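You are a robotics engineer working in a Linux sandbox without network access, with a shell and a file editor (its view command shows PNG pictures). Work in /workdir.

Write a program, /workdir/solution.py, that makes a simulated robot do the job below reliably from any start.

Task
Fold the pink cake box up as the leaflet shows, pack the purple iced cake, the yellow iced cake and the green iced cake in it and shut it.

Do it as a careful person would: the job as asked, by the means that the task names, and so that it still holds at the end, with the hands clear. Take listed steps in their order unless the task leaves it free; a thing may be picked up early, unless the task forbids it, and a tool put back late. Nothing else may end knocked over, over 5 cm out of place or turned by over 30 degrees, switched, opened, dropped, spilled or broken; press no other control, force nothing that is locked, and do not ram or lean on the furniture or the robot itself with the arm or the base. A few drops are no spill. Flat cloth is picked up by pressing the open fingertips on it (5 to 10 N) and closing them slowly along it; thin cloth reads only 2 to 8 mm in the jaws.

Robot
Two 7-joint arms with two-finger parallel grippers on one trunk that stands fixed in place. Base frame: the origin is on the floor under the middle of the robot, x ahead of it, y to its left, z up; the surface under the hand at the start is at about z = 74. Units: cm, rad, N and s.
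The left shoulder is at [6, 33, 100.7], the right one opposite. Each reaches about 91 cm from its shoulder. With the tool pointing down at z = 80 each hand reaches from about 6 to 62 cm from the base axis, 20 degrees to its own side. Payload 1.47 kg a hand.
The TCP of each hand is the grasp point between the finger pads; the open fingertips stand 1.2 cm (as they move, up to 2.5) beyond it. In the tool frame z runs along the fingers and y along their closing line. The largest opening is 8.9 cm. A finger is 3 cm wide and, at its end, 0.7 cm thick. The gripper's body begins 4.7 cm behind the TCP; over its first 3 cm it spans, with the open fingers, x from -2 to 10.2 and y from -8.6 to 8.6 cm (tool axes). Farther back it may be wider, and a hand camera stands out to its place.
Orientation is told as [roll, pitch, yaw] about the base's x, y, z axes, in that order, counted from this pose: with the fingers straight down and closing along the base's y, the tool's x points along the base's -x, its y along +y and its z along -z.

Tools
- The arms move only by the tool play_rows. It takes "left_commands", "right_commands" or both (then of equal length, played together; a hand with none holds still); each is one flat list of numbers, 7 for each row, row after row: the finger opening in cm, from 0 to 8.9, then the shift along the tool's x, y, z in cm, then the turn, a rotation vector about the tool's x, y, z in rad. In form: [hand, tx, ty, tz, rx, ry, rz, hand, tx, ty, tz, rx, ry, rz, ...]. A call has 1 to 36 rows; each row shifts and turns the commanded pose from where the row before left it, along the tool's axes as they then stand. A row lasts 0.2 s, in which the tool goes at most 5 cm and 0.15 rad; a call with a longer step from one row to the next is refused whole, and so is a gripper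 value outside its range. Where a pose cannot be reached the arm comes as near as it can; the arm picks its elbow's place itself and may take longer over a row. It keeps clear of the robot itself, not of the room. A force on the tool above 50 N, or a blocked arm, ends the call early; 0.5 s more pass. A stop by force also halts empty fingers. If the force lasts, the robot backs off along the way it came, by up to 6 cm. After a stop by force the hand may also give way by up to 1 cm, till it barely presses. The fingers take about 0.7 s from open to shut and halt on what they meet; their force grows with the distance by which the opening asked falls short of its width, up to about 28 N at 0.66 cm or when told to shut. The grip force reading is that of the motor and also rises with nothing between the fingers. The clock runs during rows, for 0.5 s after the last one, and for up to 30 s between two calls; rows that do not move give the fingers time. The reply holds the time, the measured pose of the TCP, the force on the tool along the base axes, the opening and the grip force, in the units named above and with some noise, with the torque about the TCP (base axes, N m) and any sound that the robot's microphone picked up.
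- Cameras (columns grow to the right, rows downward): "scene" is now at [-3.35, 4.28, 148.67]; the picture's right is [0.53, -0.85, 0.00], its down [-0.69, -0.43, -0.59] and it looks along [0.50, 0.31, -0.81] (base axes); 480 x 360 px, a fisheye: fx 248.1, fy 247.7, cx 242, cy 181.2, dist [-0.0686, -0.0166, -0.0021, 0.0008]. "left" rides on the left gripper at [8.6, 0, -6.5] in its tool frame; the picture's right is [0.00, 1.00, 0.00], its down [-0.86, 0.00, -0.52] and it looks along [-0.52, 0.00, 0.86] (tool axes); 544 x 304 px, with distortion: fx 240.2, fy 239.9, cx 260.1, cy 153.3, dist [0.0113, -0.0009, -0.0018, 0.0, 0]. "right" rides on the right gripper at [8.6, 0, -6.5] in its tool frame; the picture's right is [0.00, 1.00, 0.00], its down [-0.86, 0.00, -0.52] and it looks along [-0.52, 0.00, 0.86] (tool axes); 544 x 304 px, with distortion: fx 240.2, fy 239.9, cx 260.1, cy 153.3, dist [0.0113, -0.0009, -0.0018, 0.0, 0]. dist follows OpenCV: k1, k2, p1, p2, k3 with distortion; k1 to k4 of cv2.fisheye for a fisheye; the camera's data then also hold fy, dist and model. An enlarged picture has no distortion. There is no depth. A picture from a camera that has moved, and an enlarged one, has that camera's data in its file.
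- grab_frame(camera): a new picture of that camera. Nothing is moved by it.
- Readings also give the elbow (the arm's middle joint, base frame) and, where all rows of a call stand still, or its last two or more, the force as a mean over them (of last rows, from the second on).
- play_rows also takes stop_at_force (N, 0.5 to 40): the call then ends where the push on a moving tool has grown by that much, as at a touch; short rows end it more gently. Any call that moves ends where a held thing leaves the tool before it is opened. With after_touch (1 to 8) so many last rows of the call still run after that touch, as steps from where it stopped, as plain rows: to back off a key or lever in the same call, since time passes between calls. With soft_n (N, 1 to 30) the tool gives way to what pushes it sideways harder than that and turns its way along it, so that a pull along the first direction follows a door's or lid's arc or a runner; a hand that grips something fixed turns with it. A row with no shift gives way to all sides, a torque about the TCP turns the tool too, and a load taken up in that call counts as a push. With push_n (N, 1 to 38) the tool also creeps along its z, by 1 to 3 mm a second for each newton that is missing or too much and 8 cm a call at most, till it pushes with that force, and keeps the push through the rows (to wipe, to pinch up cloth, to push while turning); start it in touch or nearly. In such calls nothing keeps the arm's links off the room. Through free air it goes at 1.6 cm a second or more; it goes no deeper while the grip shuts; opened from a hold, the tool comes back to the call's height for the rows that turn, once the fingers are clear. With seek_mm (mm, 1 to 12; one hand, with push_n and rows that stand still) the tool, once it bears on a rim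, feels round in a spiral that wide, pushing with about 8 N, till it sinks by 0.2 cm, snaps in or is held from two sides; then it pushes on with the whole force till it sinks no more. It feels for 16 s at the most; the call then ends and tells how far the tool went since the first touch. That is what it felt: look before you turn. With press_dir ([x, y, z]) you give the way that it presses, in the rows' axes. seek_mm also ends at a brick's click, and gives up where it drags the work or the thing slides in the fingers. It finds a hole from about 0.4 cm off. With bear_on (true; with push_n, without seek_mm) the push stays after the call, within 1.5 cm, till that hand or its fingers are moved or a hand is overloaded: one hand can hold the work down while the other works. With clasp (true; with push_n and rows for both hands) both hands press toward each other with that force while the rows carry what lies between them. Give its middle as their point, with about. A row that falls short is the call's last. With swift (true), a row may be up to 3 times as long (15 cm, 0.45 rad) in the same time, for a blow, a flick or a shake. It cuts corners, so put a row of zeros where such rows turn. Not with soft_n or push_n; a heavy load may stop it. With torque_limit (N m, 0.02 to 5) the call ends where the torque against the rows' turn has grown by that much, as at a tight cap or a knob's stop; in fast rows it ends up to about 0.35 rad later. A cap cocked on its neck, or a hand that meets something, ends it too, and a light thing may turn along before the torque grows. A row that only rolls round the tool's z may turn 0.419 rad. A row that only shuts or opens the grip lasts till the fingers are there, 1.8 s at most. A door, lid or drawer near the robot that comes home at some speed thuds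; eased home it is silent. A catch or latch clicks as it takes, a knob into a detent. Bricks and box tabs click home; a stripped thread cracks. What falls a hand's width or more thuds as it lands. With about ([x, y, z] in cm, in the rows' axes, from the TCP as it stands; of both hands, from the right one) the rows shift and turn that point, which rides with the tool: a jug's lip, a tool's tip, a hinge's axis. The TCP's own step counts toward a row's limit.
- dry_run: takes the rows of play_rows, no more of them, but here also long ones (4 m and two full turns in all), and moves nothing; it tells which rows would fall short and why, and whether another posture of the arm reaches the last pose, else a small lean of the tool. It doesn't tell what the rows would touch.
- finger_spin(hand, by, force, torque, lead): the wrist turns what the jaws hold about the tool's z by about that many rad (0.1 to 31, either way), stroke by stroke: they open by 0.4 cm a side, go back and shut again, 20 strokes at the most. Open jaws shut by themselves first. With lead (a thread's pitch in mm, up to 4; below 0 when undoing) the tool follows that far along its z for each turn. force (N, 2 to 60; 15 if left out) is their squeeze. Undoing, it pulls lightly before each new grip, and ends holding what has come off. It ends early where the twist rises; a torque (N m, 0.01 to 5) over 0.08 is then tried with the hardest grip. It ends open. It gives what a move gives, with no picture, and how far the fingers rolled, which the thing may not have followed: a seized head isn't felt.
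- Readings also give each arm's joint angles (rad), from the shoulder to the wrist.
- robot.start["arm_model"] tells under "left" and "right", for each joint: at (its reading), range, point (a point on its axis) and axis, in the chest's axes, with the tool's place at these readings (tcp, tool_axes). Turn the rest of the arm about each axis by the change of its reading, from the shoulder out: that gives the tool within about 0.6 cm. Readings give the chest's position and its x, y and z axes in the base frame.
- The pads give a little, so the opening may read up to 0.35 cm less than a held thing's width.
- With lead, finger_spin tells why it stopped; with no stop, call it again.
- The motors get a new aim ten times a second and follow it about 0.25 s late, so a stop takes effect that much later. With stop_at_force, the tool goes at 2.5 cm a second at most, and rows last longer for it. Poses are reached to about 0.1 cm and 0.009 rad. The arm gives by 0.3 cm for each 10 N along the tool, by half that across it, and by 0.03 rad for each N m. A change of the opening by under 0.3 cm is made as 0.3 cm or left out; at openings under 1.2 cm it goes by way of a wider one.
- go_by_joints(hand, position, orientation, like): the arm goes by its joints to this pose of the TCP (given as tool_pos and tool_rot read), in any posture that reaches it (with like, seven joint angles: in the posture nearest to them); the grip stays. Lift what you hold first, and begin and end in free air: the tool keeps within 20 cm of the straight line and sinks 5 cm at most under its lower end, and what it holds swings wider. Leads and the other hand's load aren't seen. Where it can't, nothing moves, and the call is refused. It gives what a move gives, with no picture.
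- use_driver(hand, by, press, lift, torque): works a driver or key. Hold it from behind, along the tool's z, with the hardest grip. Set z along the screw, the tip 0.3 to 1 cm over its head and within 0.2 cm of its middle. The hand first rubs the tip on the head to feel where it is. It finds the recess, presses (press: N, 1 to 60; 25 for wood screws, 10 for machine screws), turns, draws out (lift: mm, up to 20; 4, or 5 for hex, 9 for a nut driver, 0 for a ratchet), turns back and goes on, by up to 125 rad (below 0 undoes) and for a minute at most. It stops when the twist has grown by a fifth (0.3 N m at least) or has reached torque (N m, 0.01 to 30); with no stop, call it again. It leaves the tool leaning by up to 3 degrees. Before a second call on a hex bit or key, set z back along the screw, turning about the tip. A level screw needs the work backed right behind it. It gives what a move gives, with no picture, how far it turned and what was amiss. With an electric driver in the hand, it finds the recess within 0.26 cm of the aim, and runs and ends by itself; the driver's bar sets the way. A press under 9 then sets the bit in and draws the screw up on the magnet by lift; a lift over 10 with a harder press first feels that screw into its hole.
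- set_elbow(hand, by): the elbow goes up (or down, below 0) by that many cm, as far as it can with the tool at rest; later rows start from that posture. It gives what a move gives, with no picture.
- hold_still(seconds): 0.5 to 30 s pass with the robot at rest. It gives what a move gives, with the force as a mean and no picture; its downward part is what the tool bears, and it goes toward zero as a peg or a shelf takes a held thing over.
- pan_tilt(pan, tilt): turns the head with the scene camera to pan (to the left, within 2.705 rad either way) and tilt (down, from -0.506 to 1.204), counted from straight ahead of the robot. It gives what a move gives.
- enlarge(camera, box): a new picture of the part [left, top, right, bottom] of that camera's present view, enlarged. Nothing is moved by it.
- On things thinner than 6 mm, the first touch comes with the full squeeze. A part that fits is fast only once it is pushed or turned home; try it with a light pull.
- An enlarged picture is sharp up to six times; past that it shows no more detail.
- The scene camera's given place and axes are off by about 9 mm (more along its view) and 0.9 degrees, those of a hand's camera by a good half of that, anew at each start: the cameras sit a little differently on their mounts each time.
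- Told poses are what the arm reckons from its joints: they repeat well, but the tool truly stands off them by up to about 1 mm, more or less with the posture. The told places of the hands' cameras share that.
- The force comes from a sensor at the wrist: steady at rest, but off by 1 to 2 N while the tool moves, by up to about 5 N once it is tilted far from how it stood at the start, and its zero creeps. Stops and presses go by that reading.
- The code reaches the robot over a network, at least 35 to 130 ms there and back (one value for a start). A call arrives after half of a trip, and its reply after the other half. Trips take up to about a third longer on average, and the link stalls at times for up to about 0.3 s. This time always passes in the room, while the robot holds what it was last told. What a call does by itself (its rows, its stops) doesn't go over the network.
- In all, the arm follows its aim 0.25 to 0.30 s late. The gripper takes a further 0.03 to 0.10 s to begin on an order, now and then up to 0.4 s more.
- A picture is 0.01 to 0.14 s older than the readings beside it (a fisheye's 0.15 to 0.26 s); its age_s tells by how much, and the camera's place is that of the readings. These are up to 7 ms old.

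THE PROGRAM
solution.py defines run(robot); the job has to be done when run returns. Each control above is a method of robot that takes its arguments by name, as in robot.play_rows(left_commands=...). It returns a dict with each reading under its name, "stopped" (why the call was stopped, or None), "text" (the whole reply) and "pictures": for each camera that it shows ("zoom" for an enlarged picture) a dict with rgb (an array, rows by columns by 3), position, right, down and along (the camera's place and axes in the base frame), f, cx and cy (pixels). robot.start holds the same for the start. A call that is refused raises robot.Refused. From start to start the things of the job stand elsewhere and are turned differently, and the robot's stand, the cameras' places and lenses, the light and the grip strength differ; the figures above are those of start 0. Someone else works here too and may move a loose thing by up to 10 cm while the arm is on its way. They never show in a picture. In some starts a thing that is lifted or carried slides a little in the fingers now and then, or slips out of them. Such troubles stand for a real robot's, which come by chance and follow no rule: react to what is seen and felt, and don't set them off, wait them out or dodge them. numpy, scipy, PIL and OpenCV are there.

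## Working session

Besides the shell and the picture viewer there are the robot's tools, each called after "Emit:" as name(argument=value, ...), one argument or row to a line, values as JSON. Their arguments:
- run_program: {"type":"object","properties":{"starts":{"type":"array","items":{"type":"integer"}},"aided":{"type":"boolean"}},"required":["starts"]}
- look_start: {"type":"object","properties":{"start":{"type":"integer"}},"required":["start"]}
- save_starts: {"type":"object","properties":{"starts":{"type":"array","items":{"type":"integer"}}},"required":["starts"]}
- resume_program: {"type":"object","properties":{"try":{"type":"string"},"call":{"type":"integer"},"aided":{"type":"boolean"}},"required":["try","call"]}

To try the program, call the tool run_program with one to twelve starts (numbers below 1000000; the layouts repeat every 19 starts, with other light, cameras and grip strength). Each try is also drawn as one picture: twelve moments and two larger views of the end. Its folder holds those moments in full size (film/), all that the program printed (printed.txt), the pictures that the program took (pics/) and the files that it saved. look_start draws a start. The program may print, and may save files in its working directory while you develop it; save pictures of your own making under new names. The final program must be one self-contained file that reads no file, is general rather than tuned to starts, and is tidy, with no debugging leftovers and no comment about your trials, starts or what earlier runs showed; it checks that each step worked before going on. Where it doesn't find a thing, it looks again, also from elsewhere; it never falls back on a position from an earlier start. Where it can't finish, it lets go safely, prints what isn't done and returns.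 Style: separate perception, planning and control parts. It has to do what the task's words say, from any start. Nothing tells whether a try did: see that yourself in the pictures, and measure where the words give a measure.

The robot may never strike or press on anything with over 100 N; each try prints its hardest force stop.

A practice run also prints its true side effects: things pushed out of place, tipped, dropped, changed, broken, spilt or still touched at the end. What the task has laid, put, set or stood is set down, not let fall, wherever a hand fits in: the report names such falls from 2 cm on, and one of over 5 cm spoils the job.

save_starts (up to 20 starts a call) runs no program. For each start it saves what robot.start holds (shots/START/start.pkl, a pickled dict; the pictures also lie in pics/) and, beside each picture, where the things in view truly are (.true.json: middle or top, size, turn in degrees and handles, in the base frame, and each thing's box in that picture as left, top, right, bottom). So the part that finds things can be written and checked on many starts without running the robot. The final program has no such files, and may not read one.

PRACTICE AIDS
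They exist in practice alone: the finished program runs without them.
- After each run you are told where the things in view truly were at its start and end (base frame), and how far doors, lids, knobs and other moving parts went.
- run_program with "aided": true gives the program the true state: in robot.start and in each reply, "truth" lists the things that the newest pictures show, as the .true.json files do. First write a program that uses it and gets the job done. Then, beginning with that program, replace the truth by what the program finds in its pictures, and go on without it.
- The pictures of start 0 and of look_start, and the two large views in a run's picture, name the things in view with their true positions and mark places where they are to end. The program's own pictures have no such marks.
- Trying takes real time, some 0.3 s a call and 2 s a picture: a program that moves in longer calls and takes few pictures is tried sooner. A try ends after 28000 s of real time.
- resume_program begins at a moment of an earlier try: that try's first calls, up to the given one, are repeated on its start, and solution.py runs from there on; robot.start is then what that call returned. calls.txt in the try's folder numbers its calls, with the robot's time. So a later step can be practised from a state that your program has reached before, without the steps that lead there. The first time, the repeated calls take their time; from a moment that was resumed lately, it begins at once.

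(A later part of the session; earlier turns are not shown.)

Emit:
run_program(
  starts=[1028,1029,1030,1031,1032,1033,1034,1035,1036,1038,1041,1042],
)

```text
start 1028: the program ran to its end; ended at 1105 s after 677 calls; force stops 0; side effects: none; picture: runs/087_start1028/film.png
truly, at the start (base frame, cm): pink cake box middle [42.5, 16.7, 74.1], turned -82.0 degrees; purple iced cake middle [38.0, 40.0, 75.2], turned -63.0 degrees; pink cake box inside top [42.6, 16.7, 74.3], turned -82.0 degrees; yellow iced cake middle [56.7, 38.7, 75.2], turned -8.0 degrees; green iced cake middle [40.4, -4.2, 75.2], turned 41.0 degrees; pink cake box left front ear middle [32.1, 26.2, 74.1], turned to -0.0 degrees (shut 90.0, open 0.0); pink cake box left side middle [41.0, 27.4, 74.1], turned to 0.0 degrees (shut 90.0, open 0.0); pink cake box right front ear middle [34.9, 4.8, 74.1], turned to -0.0 degrees (shut 90.0, open 0.0); pink cake box right side middle [43.9, 6.0, 74.1], turned to 0.0 degrees (shut 90.0, open 0.0); pink cake box left back ear middle [49.7, 28.6, 74.1], turned to 0.0 degrees (shut 90.0, open 0.0); pink cake box front wall middle [33.7, 15.5, 74.1], turned to -0.0 degrees (shut 90.0, open 0.0); pink cake box right back ear middle [52.6, 7.2, 74.1], turned to 0.0 degrees (shut 90.0, open 0.0); pink cake box wall top middle [31.3, 15.2, 74.1], turned to -0.0 degrees (shut 90.0, open 0.0); pink cake box inner wall middle [28.8, 14.9, 74.1], turned to -0.0 degrees (shut 90.0, open 0.0); pink cake box back wall middle [51.2, 17.9, 74.1], turned to -0.0 degrees (shut 90.0, open 0.0); pink cake box left lid wing middle [58.4, 28.7, 74.1], turned to 0.0 degrees (shut 90.0, open 0.0)
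truly, at the end (base frame, cm): pink cake box middle [47.1, 2.6, 74.1], turned -3.0 degrees; purple iced cake middle [42.1, 3.5, 75.5], turned -92.0 degrees; pink cake box inside top [47.1, 2.8, 74.3], turned -3.0 degrees; yellow iced cake middle [47.1, 3.2, 75.5], turned 87.0 degrees; green iced cake middle [52.0, 3.0, 75.5], turned 88.0 degrees; napkin middle [58.0, -34.4, 75.9], its own corners [[56.6, -37.1, 74.0], [47.5, -32.7, 74.1], [56.8, -25.9, 74.6], [70.9, -41.5, 74.1]], 24% lying open; pink cake box wall top middle [46.8, -3.7, 78.5], turned to 80.4 degrees (shut 90.0, open 0.0); pink cake box front wall middle [46.8, -4.0, 76.3], turned to 89.4 degrees (shut 90.0, open 0.0); pink cake box inner wall middle [46.8, -3.3, 76.4], turned to 98.5 degrees (shut 90.0, open 0.0); pink cake box lid flap middle [46.9, -2.9, 76.6], turned to 86.0 degrees (shut 90.0, open 0.0); pink cake box right front ear middle [52.7, -4.0, 76.3], turned to 89.6 degrees (shut 90.0, open 0.0); pink cake box back wall middle [47.4, 9.4, 76.3], turned to 87.1 degrees (shut 90.0, open 0.0); pink cake box left back ear middle [41.2, 9.2, 76.2], turned to 89.4 degrees (shut 90.0, open 0.0); pink cake box right back ear middle [53.6, 8.7, 76.3], turned to 89.4 degrees (shut 90.0, open 0.0); pink cake box lid middle [47.1, 3.3, 78.4], turned to 93.6 degrees (shut 90.0, open 0.0); pink cake box left side middle [38.5, 3.0, 76.3], turned to 91.1 degrees (shut 90.0, open 0.0)
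truly, parts that move: pink cake box left front ear turns from 90 (shut) to 0 (open) degrees: -0 at the start, -69.1 to 147.1 on the way, 89.6 at the end; pink cake box left side turns from 90 (shut) to 0 (open) degrees: 0 at the start, 0 to 157.7 on the way, 91.1 at the end; pink cake box right front ear turns from 90 (shut) to 0 (open) degrees: -0 at the start, -68.3 to 147.8 on the way, 89.6 at the end; pink cake box right side turns from 90 (shut) to 0 (open) degrees: 0 at the start, -0.1 to 157.5 on the way, 90.7 at the end; pink cake box left back ear turns from 90 (shut) to 0 (open) degrees: 0 at the start, -69 to 144.5 on the way, 89.4 at the end; pink cake box front wall turns from 90 (shut) to 0 (open) degrees: -0 at the start, -0 to 90.6 on the way, 89.4 at the end; pink cake box right back ear turns from 90 (shut) to 0 (open) degrees: 0 at the start, -68.2 to 144.8 on the way, 89.4 at the end; pink cake box wall top turns from 90 (shut) to 0 (open) degrees: -0 at the start, -0.1 to 98.4 on the way, 80.4 at the end
The box is folded, packed and shut.

start 1029: the program ran to its end; ended at 1078 s after 650 calls; force stops 0; side effects: cake yellow broken; cake box left side is still touched; picture: runs/087_start1029/film.png
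truly, at the start (base frame, cm): pink cake box middle [37.8, 22.3, 74.1], turned -92.0 degrees; purple iced cake middle [35.2, 43.3, 75.2], turned -156.0 degrees; pink cake box inside top [38.0, 22.3, 74.3], turned -92.0 degrees; yellow iced cake middle [54.7, 37.8, 75.2], turned -178.0 degrees; green iced cake middle [42.2, 3.4, 75.2], turned -53.0 degrees; pink cake box right back ear middle [46.1, 11.2, 74.1], turned to 0.0 degrees (shut 90.0, open 0.0); pink cake box left front ear middle [29.1, 33.4, 74.1], turned to -0.0 degrees (shut 90.0, open 0.0); pink cake box right side middle [37.4, 11.5, 74.1], turned to 0.0 degrees (shut 90.0, open 0.0); pink cake box right lid wing middle [54.8, 11.8, 74.1], turned to 0.0 degrees (shut 90.0, open 0.0); pink cake box left side middle [38.2, 33.1, 74.1], turned to 0.0 degrees (shut 90.0, open 0.0); pink cake box back wall middle [46.6, 21.9, 74.1], turned to -0.0 degrees (shut 90.0, open 0.0); pink cake box right front ear middle [28.4, 11.8, 74.1], turned to -0.0 degrees (shut 90.0, open 0.0); pink cake box left back ear middle [46.9, 32.7, 74.1], turned to 0.0 degrees (shut 90.0, open 0.0); pink cake box lid middle [54.9, 21.6, 74.1], turned to -0.0 degrees (shut 90.0, open 0.0); pink cake box front wall middle [29.0, 22.6, 74.1], turned to -0.0 degrees (shut 90.0, open 0.0); pink cake box wall top middle [26.5, 22.7, 74.1], turned to -0.0 degrees (shut 90.0, open 0.0)
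truly, at the end (base frame, cm): pink cake box middle [36.6, 35.5, 97.1], turned 18.0 degrees; purple iced cake middle [38.1, 35.8, 90.7], turned -95.0 degrees; pink cake box inside top [36.8, 35.7, 97.1], turned 18.0 degrees; yellow iced cake middle [47.7, 6.8, 75.2], turned -106.0 degrees; green iced cake middle [37.5, -15.7, 75.2], turned -53.0 degrees; pink cake box right back ear middle [39.3, 41.8, 91.0], turned to 87.6 degrees (shut 90.0, open 0.0); pink cake box right side middle [38.8, 35.4, 88.5], turned to 91.3 degrees (shut 90.0, open 0.0); pink cake box back wall middle [38.9, 43.6, 97.1], turned to 44.7 degrees (shut 90.0, open 0.0); pink cake box wall top middle [40.4, 28.8, 97.1], turned to 82.4 degrees (shut 90.0, open 0.0); pink cake box inner wall middle [38.4, 29.4, 97.1], turned to 96.6 degrees (shut 90.0, open 0.0); pink cake box front wall middle [38.2, 28.7, 97.1], turned to 89.4 degrees (shut 90.0, open 0.0); pink cake box right lid wing middle [46.8, 47.2, 89.0], turned to 91.4 degrees (shut 90.0, open 0.0); pink cake box lid middle [45.7, 48.4, 97.2], turned to 6.3 degrees (shut 90.0, open 0.0); pink cake box left side middle [38.7, 35.3, 105.7], turned to 90.0 degrees (shut 90.0, open 0.0); pink cake box left front ear middle [38.2, 29.0, 103.0], turned to 89.5 degrees (shut 90.0, open 0.0); pink cake box left lid wing middle [46.7, 47.2, 105.4], turned to 90.6 degrees (shut 90.0, open 0.0)
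truly, parts that move: pink cake box right back ear turns from 90 (shut) to 0 (open) degrees: 0 at the start, -69.2 to 146.2 on the way, 87.6 at the end; pink cake box left front ear turns from 90 (shut) to 0 (open) degrees: -0 at the start, -72.8 to 147.3 on the way, 89.5 at the end; pink cake box right side turns from 90 (shut) to 0 (open) degrees: 0 at the start, -0.1 to 157.8 on the way, 91.3 at the end; pink cake box right lid wing turns from 90 (shut) to 0 (open) degrees: 0 at the start, 0 to 157.5 on the way, 91.4 at the end; pink cake box left side turns from 90 (shut) to 0 (open) degrees: 0 at the start, -0.1 to 158.8 on the way, 90 at the end; pink cake box back wall turns from 90 (shut) to 0 (open) degrees: -0 at the start, -0.3 to 46.8 on the way, 44.7 at the end; pink cake box right front ear turns from 90 (shut) to 0 (open) degrees: -0 at the start, -69.3 to 147 on the way, 89.6 at the end; pink cake box left back ear turns from 90 (shut) to 0 (open) degrees: 0 at the start, -72.8 to 143 on the way, 86.3 at the end
Could not pack the green cake: the box is not where it was, and is not to be seen
Could not pack the green cake: the box is not where it was, and is not to be seen
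Could not pack the green cake: the box is not where it was, and is not to be seen
Could not pack the green cake: the box is not where it was, and is not to be seen
Could not pack the green cake: the box is not where it was, and is not to be seen
Could not pack the green cake: the box is not where it was, and is not to be seen
Not done: pack the green cake, check the packing, shut the lid

start 1030: the program ran to its end; ended at 1119 s after 687 calls; force stops 0; side effects: none; picture: runs/087_start1030/film.png
truly, at the start (base frame, cm): pink cake box middle [52.8, 12.0, 74.1], turned -57.0 degrees; purple iced cake middle [41.8, 31.9, 75.2], turned -29.0 degrees; pink cake box inside top [53.0, 12.1, 74.3], turned -57.0 degrees; yellow iced cake middle [51.8, 34.0, 75.2], turned -42.0 degrees; green iced cake middle [44.7, -19.6, 75.2], turned 13.0 degrees; pink cake box right front ear middle [51.1, -2.0, 74.1], turned to -0.0 degrees (shut 90.0, open 0.0); pink cake box left side middle [46.9, 21.1, 74.1], turned to 0.0 degrees (shut 90.0, open 0.0); pink cake box inner wall middle [41.3, 4.5, 74.1], turned to 0.0 degrees (shut 90.0, open 0.0); pink cake box wall top middle [43.3, 5.8, 74.1], turned to -0.0 degrees (shut 90.0, open 0.0); pink cake box front wall middle [45.4, 7.2, 74.1], turned to -0.0 degrees (shut 90.0, open 0.0); pink cake box left back ear middle [54.3, 25.8, 74.1], turned to 0.0 degrees (shut 90.0, open 0.0); pink cake box right side middle [58.7, 2.9, 74.1], turned to 0.0 degrees (shut 90.0, open 0.0); pink cake box left front ear middle [39.4, 16.1, 74.1], turned to -0.0 degrees (shut 90.0, open 0.0); pink cake box left lid wing middle [62.1, 29.6, 74.1], turned to 0.0 degrees (shut 90.0, open 0.0); pink cake box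 right back ear middle [66.0, 7.7, 74.1], turned to 0.0 degrees (shut 90.0, open 0.0); pink cake box back wall middle [60.2, 16.8, 74.1], turned to -0.0 degrees (shut 90.0, open 0.0)
truly, at the end (base frame, cm): pink cake box middle [47.4, 2.6, 74.1], turned -3.0 degrees; purple iced cake middle [42.7, 3.5, 75.5], turned -93.0 degrees; pink cake box inside top [47.4, 2.8, 74.3], turned -3.0 degrees; yellow iced cake middle [47.5, 3.1, 75.5], turned -90.0 degrees; green iced cake middle [52.3, 2.9, 75.5], turned 86.0 degrees; napkin middle [58.0, -34.4, 75.9], its own corners [[56.6, -37.1, 74.0], [47.5, -32.7, 74.1], [56.8, -25.9, 74.6], [70.9, -41.5, 74.1]], 24% lying open; pink cake box wall top middle [47.0, -3.8, 78.5], turned to 81.1 degrees (shut 90.0, open 0.0); pink cake box front wall middle [47.0, -4.1, 76.3], turned to 89.4 degrees (shut 90.0, open 0.0); pink cake box inner wall middle [47.1, -3.4, 76.4], turned to 97.8 degrees (shut 90.0, open 0.0); pink cake box lid flap middle [47.1, -2.9, 76.9], turned to 87.0 degrees (shut 90.0, open 0.0); pink cake box right front ear middle [52.9, -4.1, 76.3], turned to 89.6 degrees (shut 90.0, open 0.0); pink cake box back wall middle [47.8, 9.3, 76.3], turned to 87.0 degrees (shut 90.0, open 0.0); pink cake box left back ear middle [41.6, 9.3, 76.3], turned to 89.4 degrees (shut 90.0, open 0.0); pink cake box right back ear middle [54.0, 8.6, 76.3], turned to 89.4 degrees (shut 90.0, open 0.0); pink cake box lid middle [47.5, 3.3, 78.5], turned to 92.3 degrees (shut 90.0, open 0.0); pink cake box left lid wing middle [39.3, 3.5, 76.9], turned to 92.1 degrees (shut 90.0, open 0.0)
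truly, parts that move: pink cake box right front ear turns from 90 (shut) to 0 (open) degrees: -0 at the start, -70.7 to 150.6 on the way, 89.6 at the end; pink cake box left side turns from 90 (shut) to 0 (open) degrees: 0 at the start, 0 to 158.2 on the way, 90.9 at the end; pink cake box inner wall turns from 90 (shut) to 0 (open) degrees: 0 at the start, 0 to 109.3 on the way, 97.8 at the end; pink cake box wall top turns from 90 (shut) to 0 (open) degrees: -0 at the start, -0.1 to 98.9 on the way, 81.1 at the end; pink cake box front wall turns from 90 (shut) to 0 (open) degrees: -0 at the start, -0 to 90.7 on the way, 89.4 at the end; pink cake box left back ear turns from 90 (shut) to 0 (open) degrees: 0 at the start, -70.6 to 144.3 on the way, 89.4 at the end; pink cake box right side turns from 90 (shut) to 0 (open) degrees: 0 at the start, 0 to 158.2 on the way, 90.8 at the end; pink cake box left front ear turns from 90 (shut) to 0 (open) degrees: -0 at the start, -70.7 to 147 on the way, 89.6 at the end
The box is folded, packed and shut.

start 1031: the program ran to its end; ended at 1141 s after 700 calls; force stops 0; side effects: none; picture: runs/087_start1031/film.png
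truly, at the start (base frame, cm): pink cake box middle [47.6, 19.1, 74.1], turned -103.0 degrees; purple iced cake middle [67.5, 45.9, 75.2], turned -154.0 degrees; pink cake box inside top [47.8, 19.0, 74.3], turned -103.0 degrees; yellow iced cake middle [51.1, 40.4, 75.2], turned 61.0 degrees; green iced cake middle [58.6, -1.6, 75.2], turned 109.0 degrees; pink cake box right side middle [45.2, 8.5, 74.1], turned to 0.0 degrees (shut 90.0, open 0.0); pink cake box right front ear middle [36.4, 10.5, 74.1], turned to -0.0 degrees (shut 90.0, open 0.0); pink cake box left front ear middle [41.1, 31.6, 74.1], turned to -0.0 degrees (shut 90.0, open 0.0); pink cake box right back ear middle [53.8, 6.6, 74.1], turned to 0.0 degrees (shut 90.0, open 0.0); pink cake box left side middle [50.0, 29.6, 74.1], turned to 0.0 degrees (shut 90.0, open 0.0); pink cake box inner wall middle [34.2, 22.0, 74.1], turned to 0.0 degrees (shut 90.0, open 0.0); pink cake box wall top middle [36.6, 21.5, 74.1], turned to -0.0 degrees (shut 90.0, open 0.0); pink cake box front wall middle [39.0, 21.0, 74.1], turned to -0.0 degrees (shut 90.0, open 0.0); pink cake box right lid wing middle [62.4, 5.7, 74.1], turned to 0.0 degrees (shut 90.0, open 0.0); pink cake box back wall middle [56.2, 17.1, 74.1], turned to -0.0 degrees (shut 90.0, open 0.0); pink cake box left back ear middle [58.5, 27.7, 74.1], turned to 0.0 degrees (shut 90.0, open 0.0)
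truly, at the end (base frame, cm): pink cake box middle [47.6, 7.7, 74.1], turned -2.0 degrees; purple iced cake middle [42.7, 8.3, 75.5], turned -93.0 degrees; pink cake box inside top [47.6, 7.9, 74.3], turned -2.0 degrees; yellow iced cake middle [47.6, 8.3, 75.5], turned 88.0 degrees; napkin middle [58.1, -29.4, 75.9], its own corners [[56.6, -32.1, 74.0], [47.6, -27.7, 74.1], [56.8, -20.9, 74.6], [70.9, -36.4, 74.1]], 24% lying open; pink cake box wall top middle [47.4, 1.3, 78.5], turned to 81.2 degrees (shut 90.0, open 0.0); pink cake box front wall middle [47.4, 1.0, 76.3], turned to 89.4 degrees (shut 90.0, open 0.0); pink cake box inner wall middle [47.5, 1.7, 76.4], turned to 97.7 degrees (shut 90.0, open 0.0); pink cake box left front ear middle [41.6, 1.5, 76.2], turned to 89.6 degrees (shut 90.0, open 0.0); pink cake box lid flap middle [47.5, 2.2, 76.3], turned to 84.6 degrees (shut 90.0, open 0.0); pink cake box right front ear middle [53.4, 1.2, 76.3], turned to 89.6 degrees (shut 90.0, open 0.0); pink cake box back wall middle [47.8, 14.5, 76.3], turned to 87.2 degrees (shut 90.0, open 0.0); pink cake box left back ear middle [41.6, 14.2, 76.2], turned to 89.4 degrees (shut 90.0, open 0.0); pink cake box right back ear middle [54.0, 13.9, 76.3], turned to 89.4 degrees (shut 90.0, open 0.0); pink cake box lid middle [47.6, 8.4, 78.2], turned to 94.9 degrees (shut 90.0, open 0.0); pink cake box left side middle [39.0, 7.9, 76.3], turned to 91.2 degrees (shut 90.0, open 0.0)
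truly, parts that move: pink cake box right side turns from 90 (shut) to 0 (open) degrees: 0 at the start, -0.1 to 158.2 on the way, 90.5 at the end; pink cake box right front ear turns from 90 (shut) to 0 (open) degrees: -0 at the start, -70.6 to 147.6 on the way, 89.6 at the end; pink cake box left front ear turns from 90 (shut) to 0 (open) degrees: -0 at the start, -71 to 150 on the way, 89.6 at the end; pink cake box right back ear turns from 90 (shut) to 0 (open) degrees: 0 at the start, -70.6 to 144.1 on the way, 89.4 at the end; pink cake box left side turns from 90 (shut) to 0 (open) degrees: 0 at the start, 0 to 158.3 on the way, 91.2 at the end; pink cake box inner wall turns from 90 (shut) to 0 (open) degrees: 0 at the start, 0 to 109 on the way, 97.7 at the end; pink cake box wall top turns from 90 (shut) to 0 (open) degrees: -0 at the start, -0.1 to 98.4 on the way, 81.2 at the end; pink cake box front wall turns from 90 (shut) to 0 (open) degrees: -0 at the start, -0.1 to 90.6 on the way, 89.4 at the end
The box is folded, packed and shut.

start 1032: the program ran to its end; ended at 1250 s after 760 calls; force stops 0; side effects: none; picture: runs/087_start1032/film.png
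truly, at the start (base frame, cm): pink cake box middle [56.5, 9.8, 74.1], turned -159.0 degrees; purple iced cake middle [36.2, 39.6, 75.2], turned 34.0 degrees; pink cake box inside top [56.6, 9.6, 74.3], turned -159.0 degrees; yellow iced cake middle [68.3, 29.7, 75.2], turned 112.0 degrees; green iced cake middle [42.4, -6.6, 75.2], turned -169.0 degrees; pink cake box right back ear middle [49.7, -2.3, 74.1], turned to 0.0 degrees (shut 90.0, open 0.0); pink cake box right side middle [46.5, 5.8, 74.1], turned to 0.0 degrees (shut 90.0, open 0.0); pink cake box right lid wing middle [53.8, -10.0, 74.1], turned to 0.0 degrees (shut 90.0, open 0.0); pink cake box back wall middle [59.7, 1.5, 74.1], turned to -0.0 degrees (shut 90.0, open 0.0); pink cake box lid middle [62.8, -6.2, 74.1], turned to -0.0 degrees (shut 90.0, open 0.0); pink cake box right front ear middle [43.2, 14.2, 74.1], turned to -0.0 degrees (shut 90.0, open 0.0); pink cake box front wall middle [53.3, 18.0, 74.1], turned to -0.0 degrees (shut 90.0, open 0.0); pink cake box lid flap middle [65.6, -13.5, 74.1], turned to 0.0 degrees (shut 90.0, open 0.0); pink cake box wall top middle [52.4, 20.3, 74.1], turned to -0.0 degrees (shut 90.0, open 0.0); pink cake box left back ear middle [69.8, 5.5, 74.1], turned to 0.0 degrees (shut 90.0, open 0.0); pink cake box inner wall middle [51.5, 22.6, 74.1], turned to 0.0 degrees (shut 90.0, open 0.0)
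truly, at the end (base frame, cm): pink cake box middle [47.6, 2.7, 74.1], turned -4.0 degrees; purple iced cake middle [42.8, 3.6, 75.5], turned 86.0 degrees; pink cake box inside top [47.6, 2.8, 74.3], turned -4.0 degrees; yellow iced cake middle [47.7, 3.3, 75.5], turned 87.0 degrees; green iced cake middle [52.4, 2.9, 75.5], turned -95.0 degrees; napkin middle [58.1, -34.4, 75.9], its own corners [[56.6, -37.1, 74.0], [47.6, -32.7, 74.1], [56.8, -25.9, 74.6], [70.9, -41.4, 74.1]], 24% lying open; pink cake box wall top middle [47.1, -3.7, 78.5], turned to 81.7 degrees (shut 90.0, open 0.0); pink cake box front wall middle [47.1, -4.0, 76.3], turned to 89.4 degrees (shut 90.0, open 0.0); pink cake box inner wall middle [47.2, -3.3, 76.4], turned to 97.2 degrees (shut 90.0, open 0.0); pink cake box lid flap middle [47.2, -2.8, 76.7], turned to 86.5 degrees (shut 90.0, open 0.0); pink cake box left front ear middle [41.2, -3.2, 76.3], turned to 89.6 degrees (shut 90.0, open 0.0); pink cake box right front ear middle [53.0, -4.1, 76.3], turned to 89.6 degrees (shut 90.0, open 0.0); pink cake box left back ear middle [41.9, 9.4, 76.3], turned to 89.4 degrees (shut 90.0, open 0.0); pink cake box back wall middle [48.1, 9.4, 76.3], turned to 87.0 degrees (shut 90.0, open 0.0); pink cake box right back ear middle [54.2, 8.6, 76.3], turned to 89.4 degrees (shut 90.0, open 0.0); pink cake box lid middle [47.6, 3.4, 78.5], turned to 92.9 degrees (shut 90.0, open 0.0)
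truly, parts that move: pink cake box right back ear turns from 90 (shut) to 0 (open) degrees: 0 at the start, -69.7 to 143.5 on the way, 89.4 at the end; pink cake box right side turns from 90 (shut) to 0 (open) degrees: 0 at the start, 0 to 157.9 on the way, 90.4 at the end; pink cake box right lid wing turns from 90 (shut) to 0 (open) degrees: 0 at the start, 0 to 159.4 on the way, 94.7 at the end; pink cake box back wall turns from 90 (shut) to 0 (open) degrees: -0 at the start, -0.3 to 90.6 on the way, 87 at the end; pink cake box lid turns from 90 (shut) to 0 (open) degrees: -0 at the start, -0.2 to 92.9 on the way, 92.9 at the end; pink cake box right front ear turns from 90 (shut) to 0 (open) degrees: -0 at the start, -69.7 to 147.2 on the way, 89.6 at the end; pink cake box front wall turns from 90 (shut) to 0 (open) degrees: -0 at the start, -0 to 90.7 on the way, 89.4 at the end; pink cake box lid flap turns from 90 (shut) to 0 (open) degrees: 0 at the start, 0 to 122.3 on the way, 86.5 at the end
The box is folded, packed and shut.

start 1033: the program ran to its end; ended at 1137 s after 704 calls; force stops 0; side effects: none; picture: runs/087_start1033/film.png
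truly, at the start (base frame, cm): pink cake box middle [53.2, 15.5, 74.1], turned -72.0 degrees; purple iced cake middle [59.4, 37.0, 75.2], turned 134.0 degrees; pink cake box inside top [53.4, 15.5, 74.3], turned -72.0 degrees; yellow iced cake middle [51.4, 46.8, 75.2], turned -32.0 degrees; green iced cake middle [58.5, -3.6, 75.2], turned 144.0 degrees; pink cake box right front ear middle [48.0, 2.4, 74.1], turned to -0.0 degrees (shut 90.0, open 0.0); pink cake box right side middle [56.6, 5.2, 74.1], turned to 0.0 degrees (shut 90.0, open 0.0); pink cake box wall top middle [42.5, 12.0, 74.1], turned to -0.0 degrees (shut 90.0, open 0.0); pink cake box front wall middle [44.8, 12.7, 74.1], turned to -0.0 degrees (shut 90.0, open 0.0); pink cake box inner wall middle [40.1, 11.2, 74.1], turned to 0.0 degrees (shut 90.0, open 0.0); pink cake box right back ear middle [64.9, 7.9, 74.1], turned to 0.0 degrees (shut 90.0, open 0.0); pink cake box left front ear middle [41.3, 22.9, 74.1], turned to -0.0 degrees (shut 90.0, open 0.0); pink cake box back wall middle [61.6, 18.2, 74.1], turned to -0.0 degrees (shut 90.0, open 0.0); pink cake box left side middle [49.9, 25.8, 74.1], turned to 0.0 degrees (shut 90.0, open 0.0); pink cake box left back ear middle [58.2, 28.4, 74.1], turned to 0.0 degrees (shut 90.0, open 0.0); pink cake box left lid wing middle [66.7, 30.2, 74.1], turned to 0.0 degrees (shut 90.0, open 0.0)
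truly, at the end (base frame, cm): pink cake box middle [50.1, 7.8, 74.1], turned -1.0 degrees; purple iced cake middle [45.3, 8.5, 75.5], turned 89.0 degrees; pink cake box inside top [50.1, 8.0, 74.3], turned -1.0 degrees; yellow iced cake middle [50.3, 8.3, 75.5], turned 89.0 degrees; pink cake box wall top middle [49.9, 1.4, 78.5], turned to 81.1 degrees (shut 90.0, open 0.0); napkin middle [63.1, -29.4, 75.9], its own corners [[61.6, -32.1, 74.0], [52.6, -27.7, 74.1], [61.8, -20.9, 74.6], [75.9, -36.4, 74.1]], 24% lying open; pink cake box front wall middle [49.9, 1.1, 76.3], turned to 89.4 degrees (shut 90.0, open 0.0); pink cake box left front ear middle [44.0, 1.6, 76.3], turned to 89.6 degrees (shut 90.0, open 0.0); pink cake box inner wall middle [49.9, 1.8, 76.4], turned to 97.8 degrees (shut 90.0, open 0.0); pink cake box lid flap middle [49.9, 2.3, 76.8], turned to 86.8 degrees (shut 90.0, open 0.0); pink cake box right front ear middle [55.8, 1.3, 76.3], turned to 89.6 degrees (shut 90.0, open 0.0); pink cake box back wall middle [50.2, 14.6, 76.3], turned to 87.0 degrees (shut 90.0, open 0.0); pink cake box left back ear middle [44.0, 14.3, 76.3], turned to 89.4 degrees (shut 90.0, open 0.0); pink cake box right back ear middle [56.4, 14.0, 76.3], turned to 89.3 degrees (shut 90.0, open 0.0); pink cake box lid middle [50.1, 8.5, 78.5], turned to 92.6 degrees (shut 90.0, open 0.0); pink cake box left lid wing middle [41.9, 8.4, 76.9], turned to 91.6 degrees (shut 90.0, open 0.0)
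truly, parts that move: pink cake box right front ear turns from 90 (shut) to 0 (open) degrees: -0 at the start, -71.3 to 147.5 on the way, 89.6 at the end; pink cake box right side turns from 90 (shut) to 0 (open) degrees: 0 at the start, 0 to 158.4 on the way, 90.2 at the end; pink cake box wall top turns from 90 (shut) to 0 (open) degrees: -0 at the start, -0.1 to 99 on the way, 81.1 at the end; pink cake box front wall turns from 90 (shut) to 0 (open) degrees: -0 at the start, -0 to 90.6 on the way, 89.4 at the end; pink cake box inner wall turns from 90 (shut) to 0 (open) degrees: 0 at the start, 0 to 109 on the way, 97.8 at the end; pink cake box right back ear turns from 90 (shut) to 0 (open) degrees: 0 at the start, -71.2 to 142.7 on the way, 89.3 at the end; pink cake box left front ear turns from 90 (shut) to 0 (open) degrees: -0 at the start, -73.1 to 148.2 on the way, 89.6 at the end; pink cake box back wall turns from 90 (shut) to 0 (open) degrees: -0 at the start, -0.3 to 90.6 on the way, 87 at the end
The box is folded, packed and shut.

start 1034: the program ran to its end; ended at 1094 s after 675 calls; force stops 0; side effects: none; picture: runs/087_start1034/film.png
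truly, at the start (base frame, cm): pink cake box middle [51.7, 14.4, 74.1], turned -103.0 degrees; purple iced cake middle [44.4, 38.2, 75.2], turned -76.0 degrees; pink cake box inside top [51.9, 14.3, 74.3], turned -103.0 degrees; yellow iced cake middle [59.0, 35.3, 75.2], turned -174.0 degrees; green iced cake middle [45.9, -7.0, 75.2], turned 127.0 degrees; pink cake box left front ear middle [45.3, 26.9, 74.1], turned to -0.0 degrees (shut 90.0, open 0.0); pink cake box left side middle [54.1, 24.9, 74.1], turned to 0.0 degrees (shut 90.0, open 0.0); pink cake box right side middle [49.3, 3.8, 74.1], turned to 0.0 degrees (shut 90.0, open 0.0); pink cake box right front ear middle [40.5, 5.8, 74.1], turned to -0.0 degrees (shut 90.0, open 0.0); pink cake box right back ear middle [57.9, 1.9, 74.1], turned to 0.0 degrees (shut 90.0, open 0.0); pink cake box left back ear middle [62.6, 23.0, 74.2], turned to 0.0 degrees (shut 90.0, open 0.0); pink cake box front wall middle [43.1, 16.3, 74.1], turned to -0.0 degrees (shut 90.0, open 0.0); pink cake box wall top middle [40.7, 16.9, 74.1], turned to -0.0 degrees (shut 90.0, open 0.0); pink cake box inner wall middle [38.3, 17.4, 74.1], turned to -0.0 degrees (shut 90.0, open 0.0); pink cake box back wall middle [60.3, 12.4, 74.1], turned to -0.0 degrees (shut 90.0, open 0.0); pink cake box right lid wing middle [66.5, 1.0, 74.2], turned to 0.0 degrees (shut 90.0, open 0.0)
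truly, at the end (base frame, cm): pink cake box middle [47.8, 2.8, 74.1], turned -1.0 degrees; purple iced cake middle [42.8, 3.4, 75.5], turned -92.0 degrees; pink cake box inside top [47.8, 3.0, 74.3], turned -1.0 degrees; yellow iced cake middle [47.9, 3.4, 75.5], turned -95.0 degrees; green iced cake middle [52.8, 3.3, 75.5], turned 92.0 degrees; napkin middle [58.1, -34.4, 75.9], its own corners [[56.6, -37.1, 74.0], [47.6, -32.7, 74.1], [56.8, -25.9, 74.6], [70.9, -41.4, 74.1]], 24% lying open; pink cake box wall top middle [47.7, -3.5, 78.5], turned to 81.3 degrees (shut 90.0, open 0.0); pink cake box front wall middle [47.6, -3.9, 76.3], turned to 89.4 degrees (shut 90.0, open 0.0); pink cake box inner wall middle [47.7, -3.2, 76.4], turned to 97.6 degrees (shut 90.0, open 0.0); pink cake box lid flap middle [47.7, -2.7, 76.6], turned to 86.0 degrees (shut 90.0, open 0.0); pink cake box right front ear middle [53.6, -3.6, 76.3], turned to 89.6 degrees (shut 90.0, open 0.0); pink cake box back wall middle [47.9, 9.6, 76.3], turned to 87.1 degrees (shut 90.0, open 0.0); pink cake box left back ear middle [41.7, 9.3, 76.3], turned to 89.4 degrees (shut 90.0, open 0.0); pink cake box right back ear middle [54.1, 9.0, 76.3], turned to 89.4 degrees (shut 90.0, open 0.0); pink cake box lid middle [47.8, 3.5, 78.4], turned to 93.5 degrees (shut 90.0, open 0.0); pink cake box left side middle [39.2, 3.0, 76.3], turned to 90.6 degrees (shut 90.0, open 0.0)
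truly, parts that move: pink cake box left front ear turns from 90 (shut) to 0 (open) degrees: -0 at the start, -71.1 to 149.8 on the way, 89.6 at the end; pink cake box left side turns from 90 (shut) to 0 (open) degrees: 0 at the start, 0 to 158.3 on the way, 90.6 at the end; pink cake box right side turns from 90 (shut) to 0 (open) degrees: 0 at the start, 0 to 158 on the way, 90.8 at the end; pink cake box right front ear turns from 90 (shut) to 0 (open) degrees: -0 at the start, -69.9 to 146.5 on the way, 89.6 at the end; pink cake box right back ear turns from 90 (shut) to 0 (open) degrees: 0 at the start, -69.8 to 144.8 on the way, 89.4 at the end; pink cake box left back ear turns from 90 (shut) to 0 (open) degrees: 0 at the start, -71.1 to 143.7 on the way, 89.4 at the end; pink cake box front wall turns from 90 (shut) to 0 (open) degrees: -0 at the start, -0 to 90.7 on the way, 89.4 at the end; pink cake box wall top turns from 90 (shut) to 0 (open) degrees: -0 at the start, -0.1 to 99.2 on the way, 81.3 at the end
The box is folded, packed and shut.

start 1035: the program ran to its end; ended at 1177 s after 704 calls; force stops 0; side effects: none; picture: runs/087_start1035/film.png
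truly, at the start (base frame, cm): pink cake box middle [46.5, 19.9, 74.1], turned -72.0 degrees; purple iced cake middle [53.7, 43.2, 75.2], turned -58.0 degrees; pink cake box inside top [46.6, 20.0, 74.3], turned -72.0 degrees; yellow iced cake middle [29.3, 34.1, 75.2], turned 91.0 degrees; green iced cake middle [35.3, -13.0, 75.2], turned -87.0 degrees; pink cake box right side middle [49.8, 9.6, 74.1], turned to 0.0 degrees (shut 90.0, open 0.0); pink cake box right front ear middle [41.1, 6.9, 74.1], turned to -0.0 degrees (shut 90.0, open 0.0); pink cake box right back ear middle [58.1, 12.3, 74.1], turned to 0.0 degrees (shut 90.0, open 0.0); pink cake box left front ear middle [34.6, 27.5, 74.1], turned to -0.0 degrees (shut 90.0, open 0.0); pink cake box left side middle [43.2, 30.2, 74.1], turned to 0.0 degrees (shut 90.0, open 0.0); pink cake box right lid wing middle [66.0, 15.9, 74.1], turned to 0.0 degrees (shut 90.0, open 0.0); pink cake box front wall middle [38.1, 17.2, 74.1], turned to -0.0 degrees (shut 90.0, open 0.0); pink cake box back wall middle [54.9, 22.6, 74.1], turned to -0.0 degrees (shut 90.0, open 0.0); pink cake box wall top middle [35.7, 16.5, 74.1], turned to -0.0 degrees (shut 90.0, open 0.0); pink cake box inner wall middle [33.4, 15.8, 74.1], turned to 0.0 degrees (shut 90.0, open 0.0); pink cake box lid middle [62.8, 25.1, 74.1], turned to -0.0 degrees (shut 90.0, open 0.0)
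truly, at the end (base frame, cm): pink cake box middle [46.9, 3.0, 74.1], turned -2.0 degrees; purple iced cake middle [42.1, 3.8, 75.5], turned -93.0 degrees; pink cake box inside top [46.9, 3.2, 74.3], turned -2.0 degrees; yellow iced cake middle [47.0, 3.6, 75.5], turned 87.0 degrees; green iced cake middle [51.9, 3.5, 75.5], turned -92.0 degrees; napkin middle [53.1, -34.4, 75.9], its own corners [[51.6, -37.1, 74.0], [42.6, -32.7, 74.1], [51.8, -25.9, 74.6], [65.9, -41.5, 74.1]], 24% lying open; pink cake box wall top middle [46.7, -3.3, 78.5], turned to 81.6 degrees (shut 90.0, open 0.0); pink cake box front wall middle [46.7, -3.7, 76.3], turned to 89.4 degrees (shut 90.0, open 0.0); pink cake box inner wall middle [46.7, -3.0, 76.4], turned to 97.4 degrees (shut 90.0, open 0.0); pink cake box lid flap middle [46.7, -2.5, 76.4], turned to 85.3 degrees (shut 90.0, open 0.0); pink cake box right front ear middle [52.6, -3.6, 76.3], turned to 89.5 degrees (shut 90.0, open 0.0); pink cake box back wall middle [47.2, 9.8, 76.3], turned to 87.2 degrees (shut 90.0, open 0.0); pink cake box left back ear middle [41.0, 9.6, 76.3], turned to 89.4 degrees (shut 90.0, open 0.0); pink cake box right back ear middle [53.4, 9.1, 76.3], turned to 89.3 degrees (shut 90.0, open 0.0); pink cake box lid middle [47.0, 3.7, 78.3], turned to 94.2 degrees (shut 90.0, open 0.0); pink cake box left side middle [38.3, 3.4, 76.3], turned to 90.8 degrees (shut 90.0, open 0.0)
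truly, parts that move: pink cake box right side turns from 90 (shut) to 0 (open) degrees: 0 at the start, -0.1 to 158.2 on the way, 89.7 at the end; pink cake box right front ear turns from 90 (shut) to 0 (open) degrees: -0 at the start, -70.6 to 148.9 on the way, 89.5 at the end; pink cake box right back ear turns from 90 (shut) to 0 (open) degrees: 0 at the start, -70.6 to 141.4 on the way, 89.3 at the end; pink cake box left front ear turns from 90 (shut) to 0 (open) degrees: -0 at the start, -71.4 to 147.9 on the way, 89.6 at the end; pink cake box left side turns from 90 (shut) to 0 (open) degrees: 0 at the start, 0 to 158.4 on the way, 90.8 at the end; pink cake box right lid wing turns from 90 (shut) to 0 (open) degrees: 0 at the start, 0 to 158.4 on the way, 94.1 at the end; pink cake box front wall turns from 90 (shut) to 0 (open) degrees: -0 at the start, -0 to 90.7 on the way, 89.4 at the end; pink cake box back wall turns from 90 (shut) to 0 (open) degrees: -0 at the start, -0.2 to 90.6 on the way, 87.2 at the end
The box is folded, packed and shut.

start 1036: the program ran to its end; ended at 1134 s after 696 calls; force stops 0; side effects: none; picture: runs/087_start1036/film.png
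truly, at the start (base frame, cm): pink cake box middle [51.0, 17.8, 74.1], turned 81.0 degrees; purple iced cake middle [45.1, 37.3, 75.2], turned 34.0 degrees; pink cake box inside top [50.8, 17.8, 74.3], turned 81.0 degrees; yellow iced cake middle [57.9, 41.5, 75.2], turned -154.0 degrees; green iced cake middle [51.7, -2.2, 75.2], turned -20.0 degrees; pink cake box left side middle [49.3, 7.1, 74.1], turned to 0.0 degrees (shut 90.0, open 0.0); pink cake box left front ear middle [58.3, 5.7, 74.1], turned to -0.0 degrees (shut 90.0, open 0.0); pink cake box left back ear middle [40.7, 8.5, 74.1], turned to 0.0 degrees (shut 90.0, open 0.0); pink cake box front wall middle [59.7, 16.4, 74.1], turned to -0.0 degrees (shut 90.0, open 0.0); pink cake box right lid wing middle [35.4, 30.2, 74.1], turned to 0.0 degrees (shut 90.0, open 0.0); pink cake box wall top middle [62.2, 16.0, 74.1], turned to -0.0 degrees (shut 90.0, open 0.0); pink cake box back wall middle [42.3, 19.2, 74.1], turned to -0.0 degrees (shut 90.0, open 0.0); pink cake box left lid wing middle [32.3, 10.8, 74.1], turned to 0.0 degrees (shut 90.0, open 0.0); pink cake box inner wall middle [64.6, 15.6, 74.1], turned to -0.0 degrees (shut 90.0, open 0.0); pink cake box right back ear middle [44.0, 29.8, 74.1], turned to 0.0 degrees (shut 90.0, open 0.0); pink cake box lid middle [34.1, 20.5, 74.1], turned to -0.0 degrees (shut 90.0, open 0.0)
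truly, at the end (base frame, cm): pink cake box middle [48.4, 2.7, 74.1], turned 3.0 degrees; purple iced cake middle [43.7, 3.1, 75.5], turned 93.0 degrees; pink cake box inside top [48.4, 2.9, 74.3], turned 3.0 degrees; yellow iced cake middle [48.7, 3.3, 75.5], turned -88.0 degrees; napkin middle [58.0, -34.4, 75.9], its own corners [[56.6, -37.1, 74.0], [47.5, -32.7, 74.1], [56.8, -25.9, 74.6], [70.9, -41.5, 74.1]], 24% lying open; pink cake box wall top middle [48.7, -3.6, 78.5], turned to 81.3 degrees (shut 90.0, open 0.0); pink cake box front wall middle [48.8, -4.0, 76.3], turned to 89.4 degrees (shut 90.0, open 0.0); pink cake box inner wall middle [48.7, -3.2, 76.4], turned to 97.7 degrees (shut 90.0, open 0.0); pink cake box lid flap middle [48.7, -2.8, 76.7], turned to 86.2 degrees (shut 90.0, open 0.0); pink cake box right front ear middle [54.7, -3.3, 76.3], turned to 89.6 degrees (shut 90.0, open 0.0); pink cake box back wall middle [48.1, 9.5, 76.3], turned to 87.1 degrees (shut 90.0, open 0.0); pink cake box left back ear middle [42.0, 8.8, 76.3], turned to 89.4 degrees (shut 90.0, open 0.0); pink cake box right back ear middle [54.3, 9.3, 76.3], turned to 89.4 degrees (shut 90.0, open 0.0); pink cake box lid middle [48.4, 3.4, 78.4], turned to 93.3 degrees (shut 90.0, open 0.0); pink cake box left side middle [39.8, 2.3, 76.3], turned to 90.8 degrees (shut 90.0, open 0.0); pink cake box left lid wing middle [40.3, 2.8, 76.8], turned to 90.9 degrees (shut 90.0, open 0.0)
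truly, parts that move: pink cake box left side turns from 90 (shut) to 0 (open) degrees: 0 at the start, -0.2 to 158.1 on the way, 90.8 at the end; pink cake box left front ear turns from 90 (shut) to 0 (open) degrees: -0 at the start, -70.6 to 149.2 on the way, 89.6 at the end; pink cake box left back ear turns from 90 (shut) to 0 (open) degrees: 0 at the start, -70.6 to 144.8 on the way, 89.4 at the end; pink cake box front wall turns from 90 (shut) to 0 (open) degrees: -0 at the start, -0 to 90.7 on the way, 89.4 at the end; pink cake box right lid wing turns from 90 (shut) to 0 (open) degrees: 0 at the start, 0 to 158.6 on the way, 94.1 at the end; pink cake box wall top turns from 90 (shut) to 0 (open) degrees: -0 at the start, -0.2 to 99.1 on the way, 81.3 at the end; pink cake box back wall turns from 90 (shut) to 0 (open) degrees: -0 at the start, -0.2 to 90.6 on the way, 87.1 at the end; pink cake box left lid wing turns from 90 (shut) to 0 (open) degrees: 0 at the start, 0 to 153.5 on the way, 90.9 at the end
The box is folded, packed and shut.

start 1038: the program ran to its end; ended at 1139 s after 697 calls; force stops 0; side effects: none; picture: runs/087_start1038/film.png
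truly, at the start (base frame, cm): pink cake box middle [42.9, 19.6, 74.1], turned -128.0 degrees; purple iced cake middle [32.0, 46.2, 75.2], turned 37.0 degrees; pink cake box inside top [43.0, 19.4, 74.3], turned -128.0 degrees; yellow iced cake middle [50.1, 37.5, 75.2], turned -14.0 degrees; green iced cake middle [33.0, -1.6, 75.2], turned 155.0 degrees; pink cake box right back ear middle [43.0, 5.7, 74.1], turned to 0.0 degrees (shut 90.0, open 0.0); pink cake box right lid wing middle [50.4, 1.1, 74.1], turned to 0.0 degrees (shut 90.0, open 0.0); pink cake box back wall middle [49.8, 14.1, 74.1], turned to -0.0 degrees (shut 90.0, open 0.0); pink cake box lid middle [56.3, 8.9, 74.1], turned to -0.0 degrees (shut 90.0, open 0.0); pink cake box right side middle [36.1, 11.1, 74.1], turned to 0.0 degrees (shut 90.0, open 0.0); pink cake box inner wall middle [32.1, 28.1, 74.1], turned to 0.0 degrees (shut 90.0, open 0.0); pink cake box wall top middle [34.0, 26.6, 74.1], turned to -0.0 degrees (shut 90.0, open 0.0); pink cake box front wall middle [35.9, 25.0, 74.1], turned to -0.0 degrees (shut 90.0, open 0.0); pink cake box lid flap middle [62.4, 4.0, 74.1], turned to 0.0 degrees (shut 90.0, open 0.0); pink cake box left front ear middle [42.5, 33.6, 74.1], turned to -0.0 degrees (shut 90.0, open 0.0); pink cake box left back ear middle [56.4, 22.5, 74.1], turned to 0.0 degrees (shut 90.0, open 0.0)
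truly, at the end (base frame, cm): pink cake box middle [41.0, 7.6, 74.1], turned -2.0 degrees; purple iced cake middle [36.3, 8.2, 75.5], turned 88.0 degrees; pink cake box inside top [41.0, 7.8, 74.3], turned -2.0 degrees; yellow iced cake middle [41.2, 8.1, 75.5], turned -92.0 degrees; green iced cake middle [46.0, 8.0, 75.5], turned 87.0 degrees; napkin middle [48.0, -29.4, 75.9], its own corners [[46.6, -32.1, 74.0], [37.5, -27.7, 74.1], [46.8, -20.9, 74.6], [60.9, -36.5, 74.1]], 24% lying open; pink cake box wall top middle [40.7, 1.3, 78.5], turned to 81.6 degrees (shut 90.0, open 0.0); pink cake box front wall middle [40.7, 0.9, 76.3], turned to 89.4 degrees (shut 90.0, open 0.0); pink cake box inner wall middle [40.7, 1.6, 76.4], turned to 97.4 degrees (shut 90.0, open 0.0); pink cake box left front ear middle [34.8, 1.5, 76.3], turned to 89.6 degrees (shut 90.0, open 0.0); pink cake box lid flap middle [40.7, 2.1, 76.7], turned to 86.3 degrees (shut 90.0, open 0.0); pink cake box right front ear middle [46.6, 1.0, 76.2], turned to 89.6 degrees (shut 90.0, open 0.0); pink cake box back wall middle [41.2, 14.4, 76.3], turned to 87.1 degrees (shut 90.0, open 0.0); pink cake box left back ear middle [35.0, 14.2, 76.2], turned to 89.4 degrees (shut 90.0, open 0.0); pink cake box right back ear middle [47.4, 13.7, 76.2], turned to 89.4 degrees (shut 90.0, open 0.0); pink cake box lid middle [41.0, 8.3, 78.4], turned to 93.2 degrees (shut 90.0, open 0.0)
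truly, parts that move: pink cake box right back ear turns from 90 (shut) to 0 (open) degrees: 0 at the start, -70.5 to 145.6 on the way, 89.4 at the end; pink cake box right lid wing turns from 90 (shut) to 0 (open) degrees: 0 at the start, 0 to 158.3 on the way, 94 at the end; pink cake box back wall turns from 90 (shut) to 0 (open) degrees: -0 at the start, -0.3 to 90.6 on the way, 87.1 at the end; pink cake box lid turns from 90 (shut) to 0 (open) degrees: -0 at the start, -0.3 to 93.2 on the way, 93.2 at the end; pink cake box right side turns from 90 (shut) to 0 (open) degrees: 0 at the start, -0.1 to 158.1 on the way, 91.3 at the end; pink cake box inner wall turns from 90 (shut) to 0 (open) degrees: 0 at the start, 0 to 109.2 on the way, 97.4 at the end; pink cake box wall top turns from 90 (shut) to 0 (open) degrees: -0 at the start, -0.2 to 99.2 on the way, 81.6 at the end; pink cake box front wall turns from 90 (shut) to 0 (open) degrees: -0 at the start, -0 to 90.7 on the way, 89.4 at the end
The box is folded, packed and shut.

start 1041: the program ran to its end; ended at 1172 s after 704 calls; force stops 0; side effects: none; picture: runs/087_start1041/film.png
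truly, at the start (base frame, cm): pink cake box middle [55.6, 18.4, 74.1], turned -79.0 degrees; purple iced cake middle [52.5, 40.1, 75.2], turned -140.0 degrees; pink cake box inside top [55.8, 18.5, 74.3], turned -79.0 degrees; yellow iced cake middle [43.6, 43.1, 75.2], turned 116.0 degrees; green iced cake middle [69.0, -6.3, 75.2], turned -78.0 degrees; pink cake box right front ear middle [48.9, 6.1, 74.1], turned to -0.0 degrees (shut 90.0, open 0.0); pink cake box right side middle [57.7, 7.8, 74.1], turned to 0.0 degrees (shut 90.0, open 0.0); pink cake box left front ear middle [44.6, 27.2, 74.1], turned to -0.0 degrees (shut 90.0, open 0.0); pink cake box right back ear middle [66.3, 9.6, 74.1], turned to 0.0 degrees (shut 90.0, open 0.0); pink cake box front wall middle [46.9, 16.7, 74.1], turned to -0.0 degrees (shut 90.0, open 0.0); pink cake box wall top middle [44.5, 16.2, 74.1], turned to -0.0 degrees (shut 90.0, open 0.0); pink cake box inner wall middle [42.1, 15.7, 74.1], turned to 0.0 degrees (shut 90.0, open 0.0); pink cake box left side middle [53.5, 29.0, 74.1], turned to 0.0 degrees (shut 90.0, open 0.0); pink cake box back wall middle [64.3, 20.2, 74.1], turned to -0.0 degrees (shut 90.0, open 0.0); pink cake box right lid wing middle [74.6, 12.2, 74.1], turned to 0.0 degrees (shut 90.0, open 0.0); pink cake box left back ear middle [62.1, 30.7, 74.1], turned to 0.0 degrees (shut 90.0, open 0.0)
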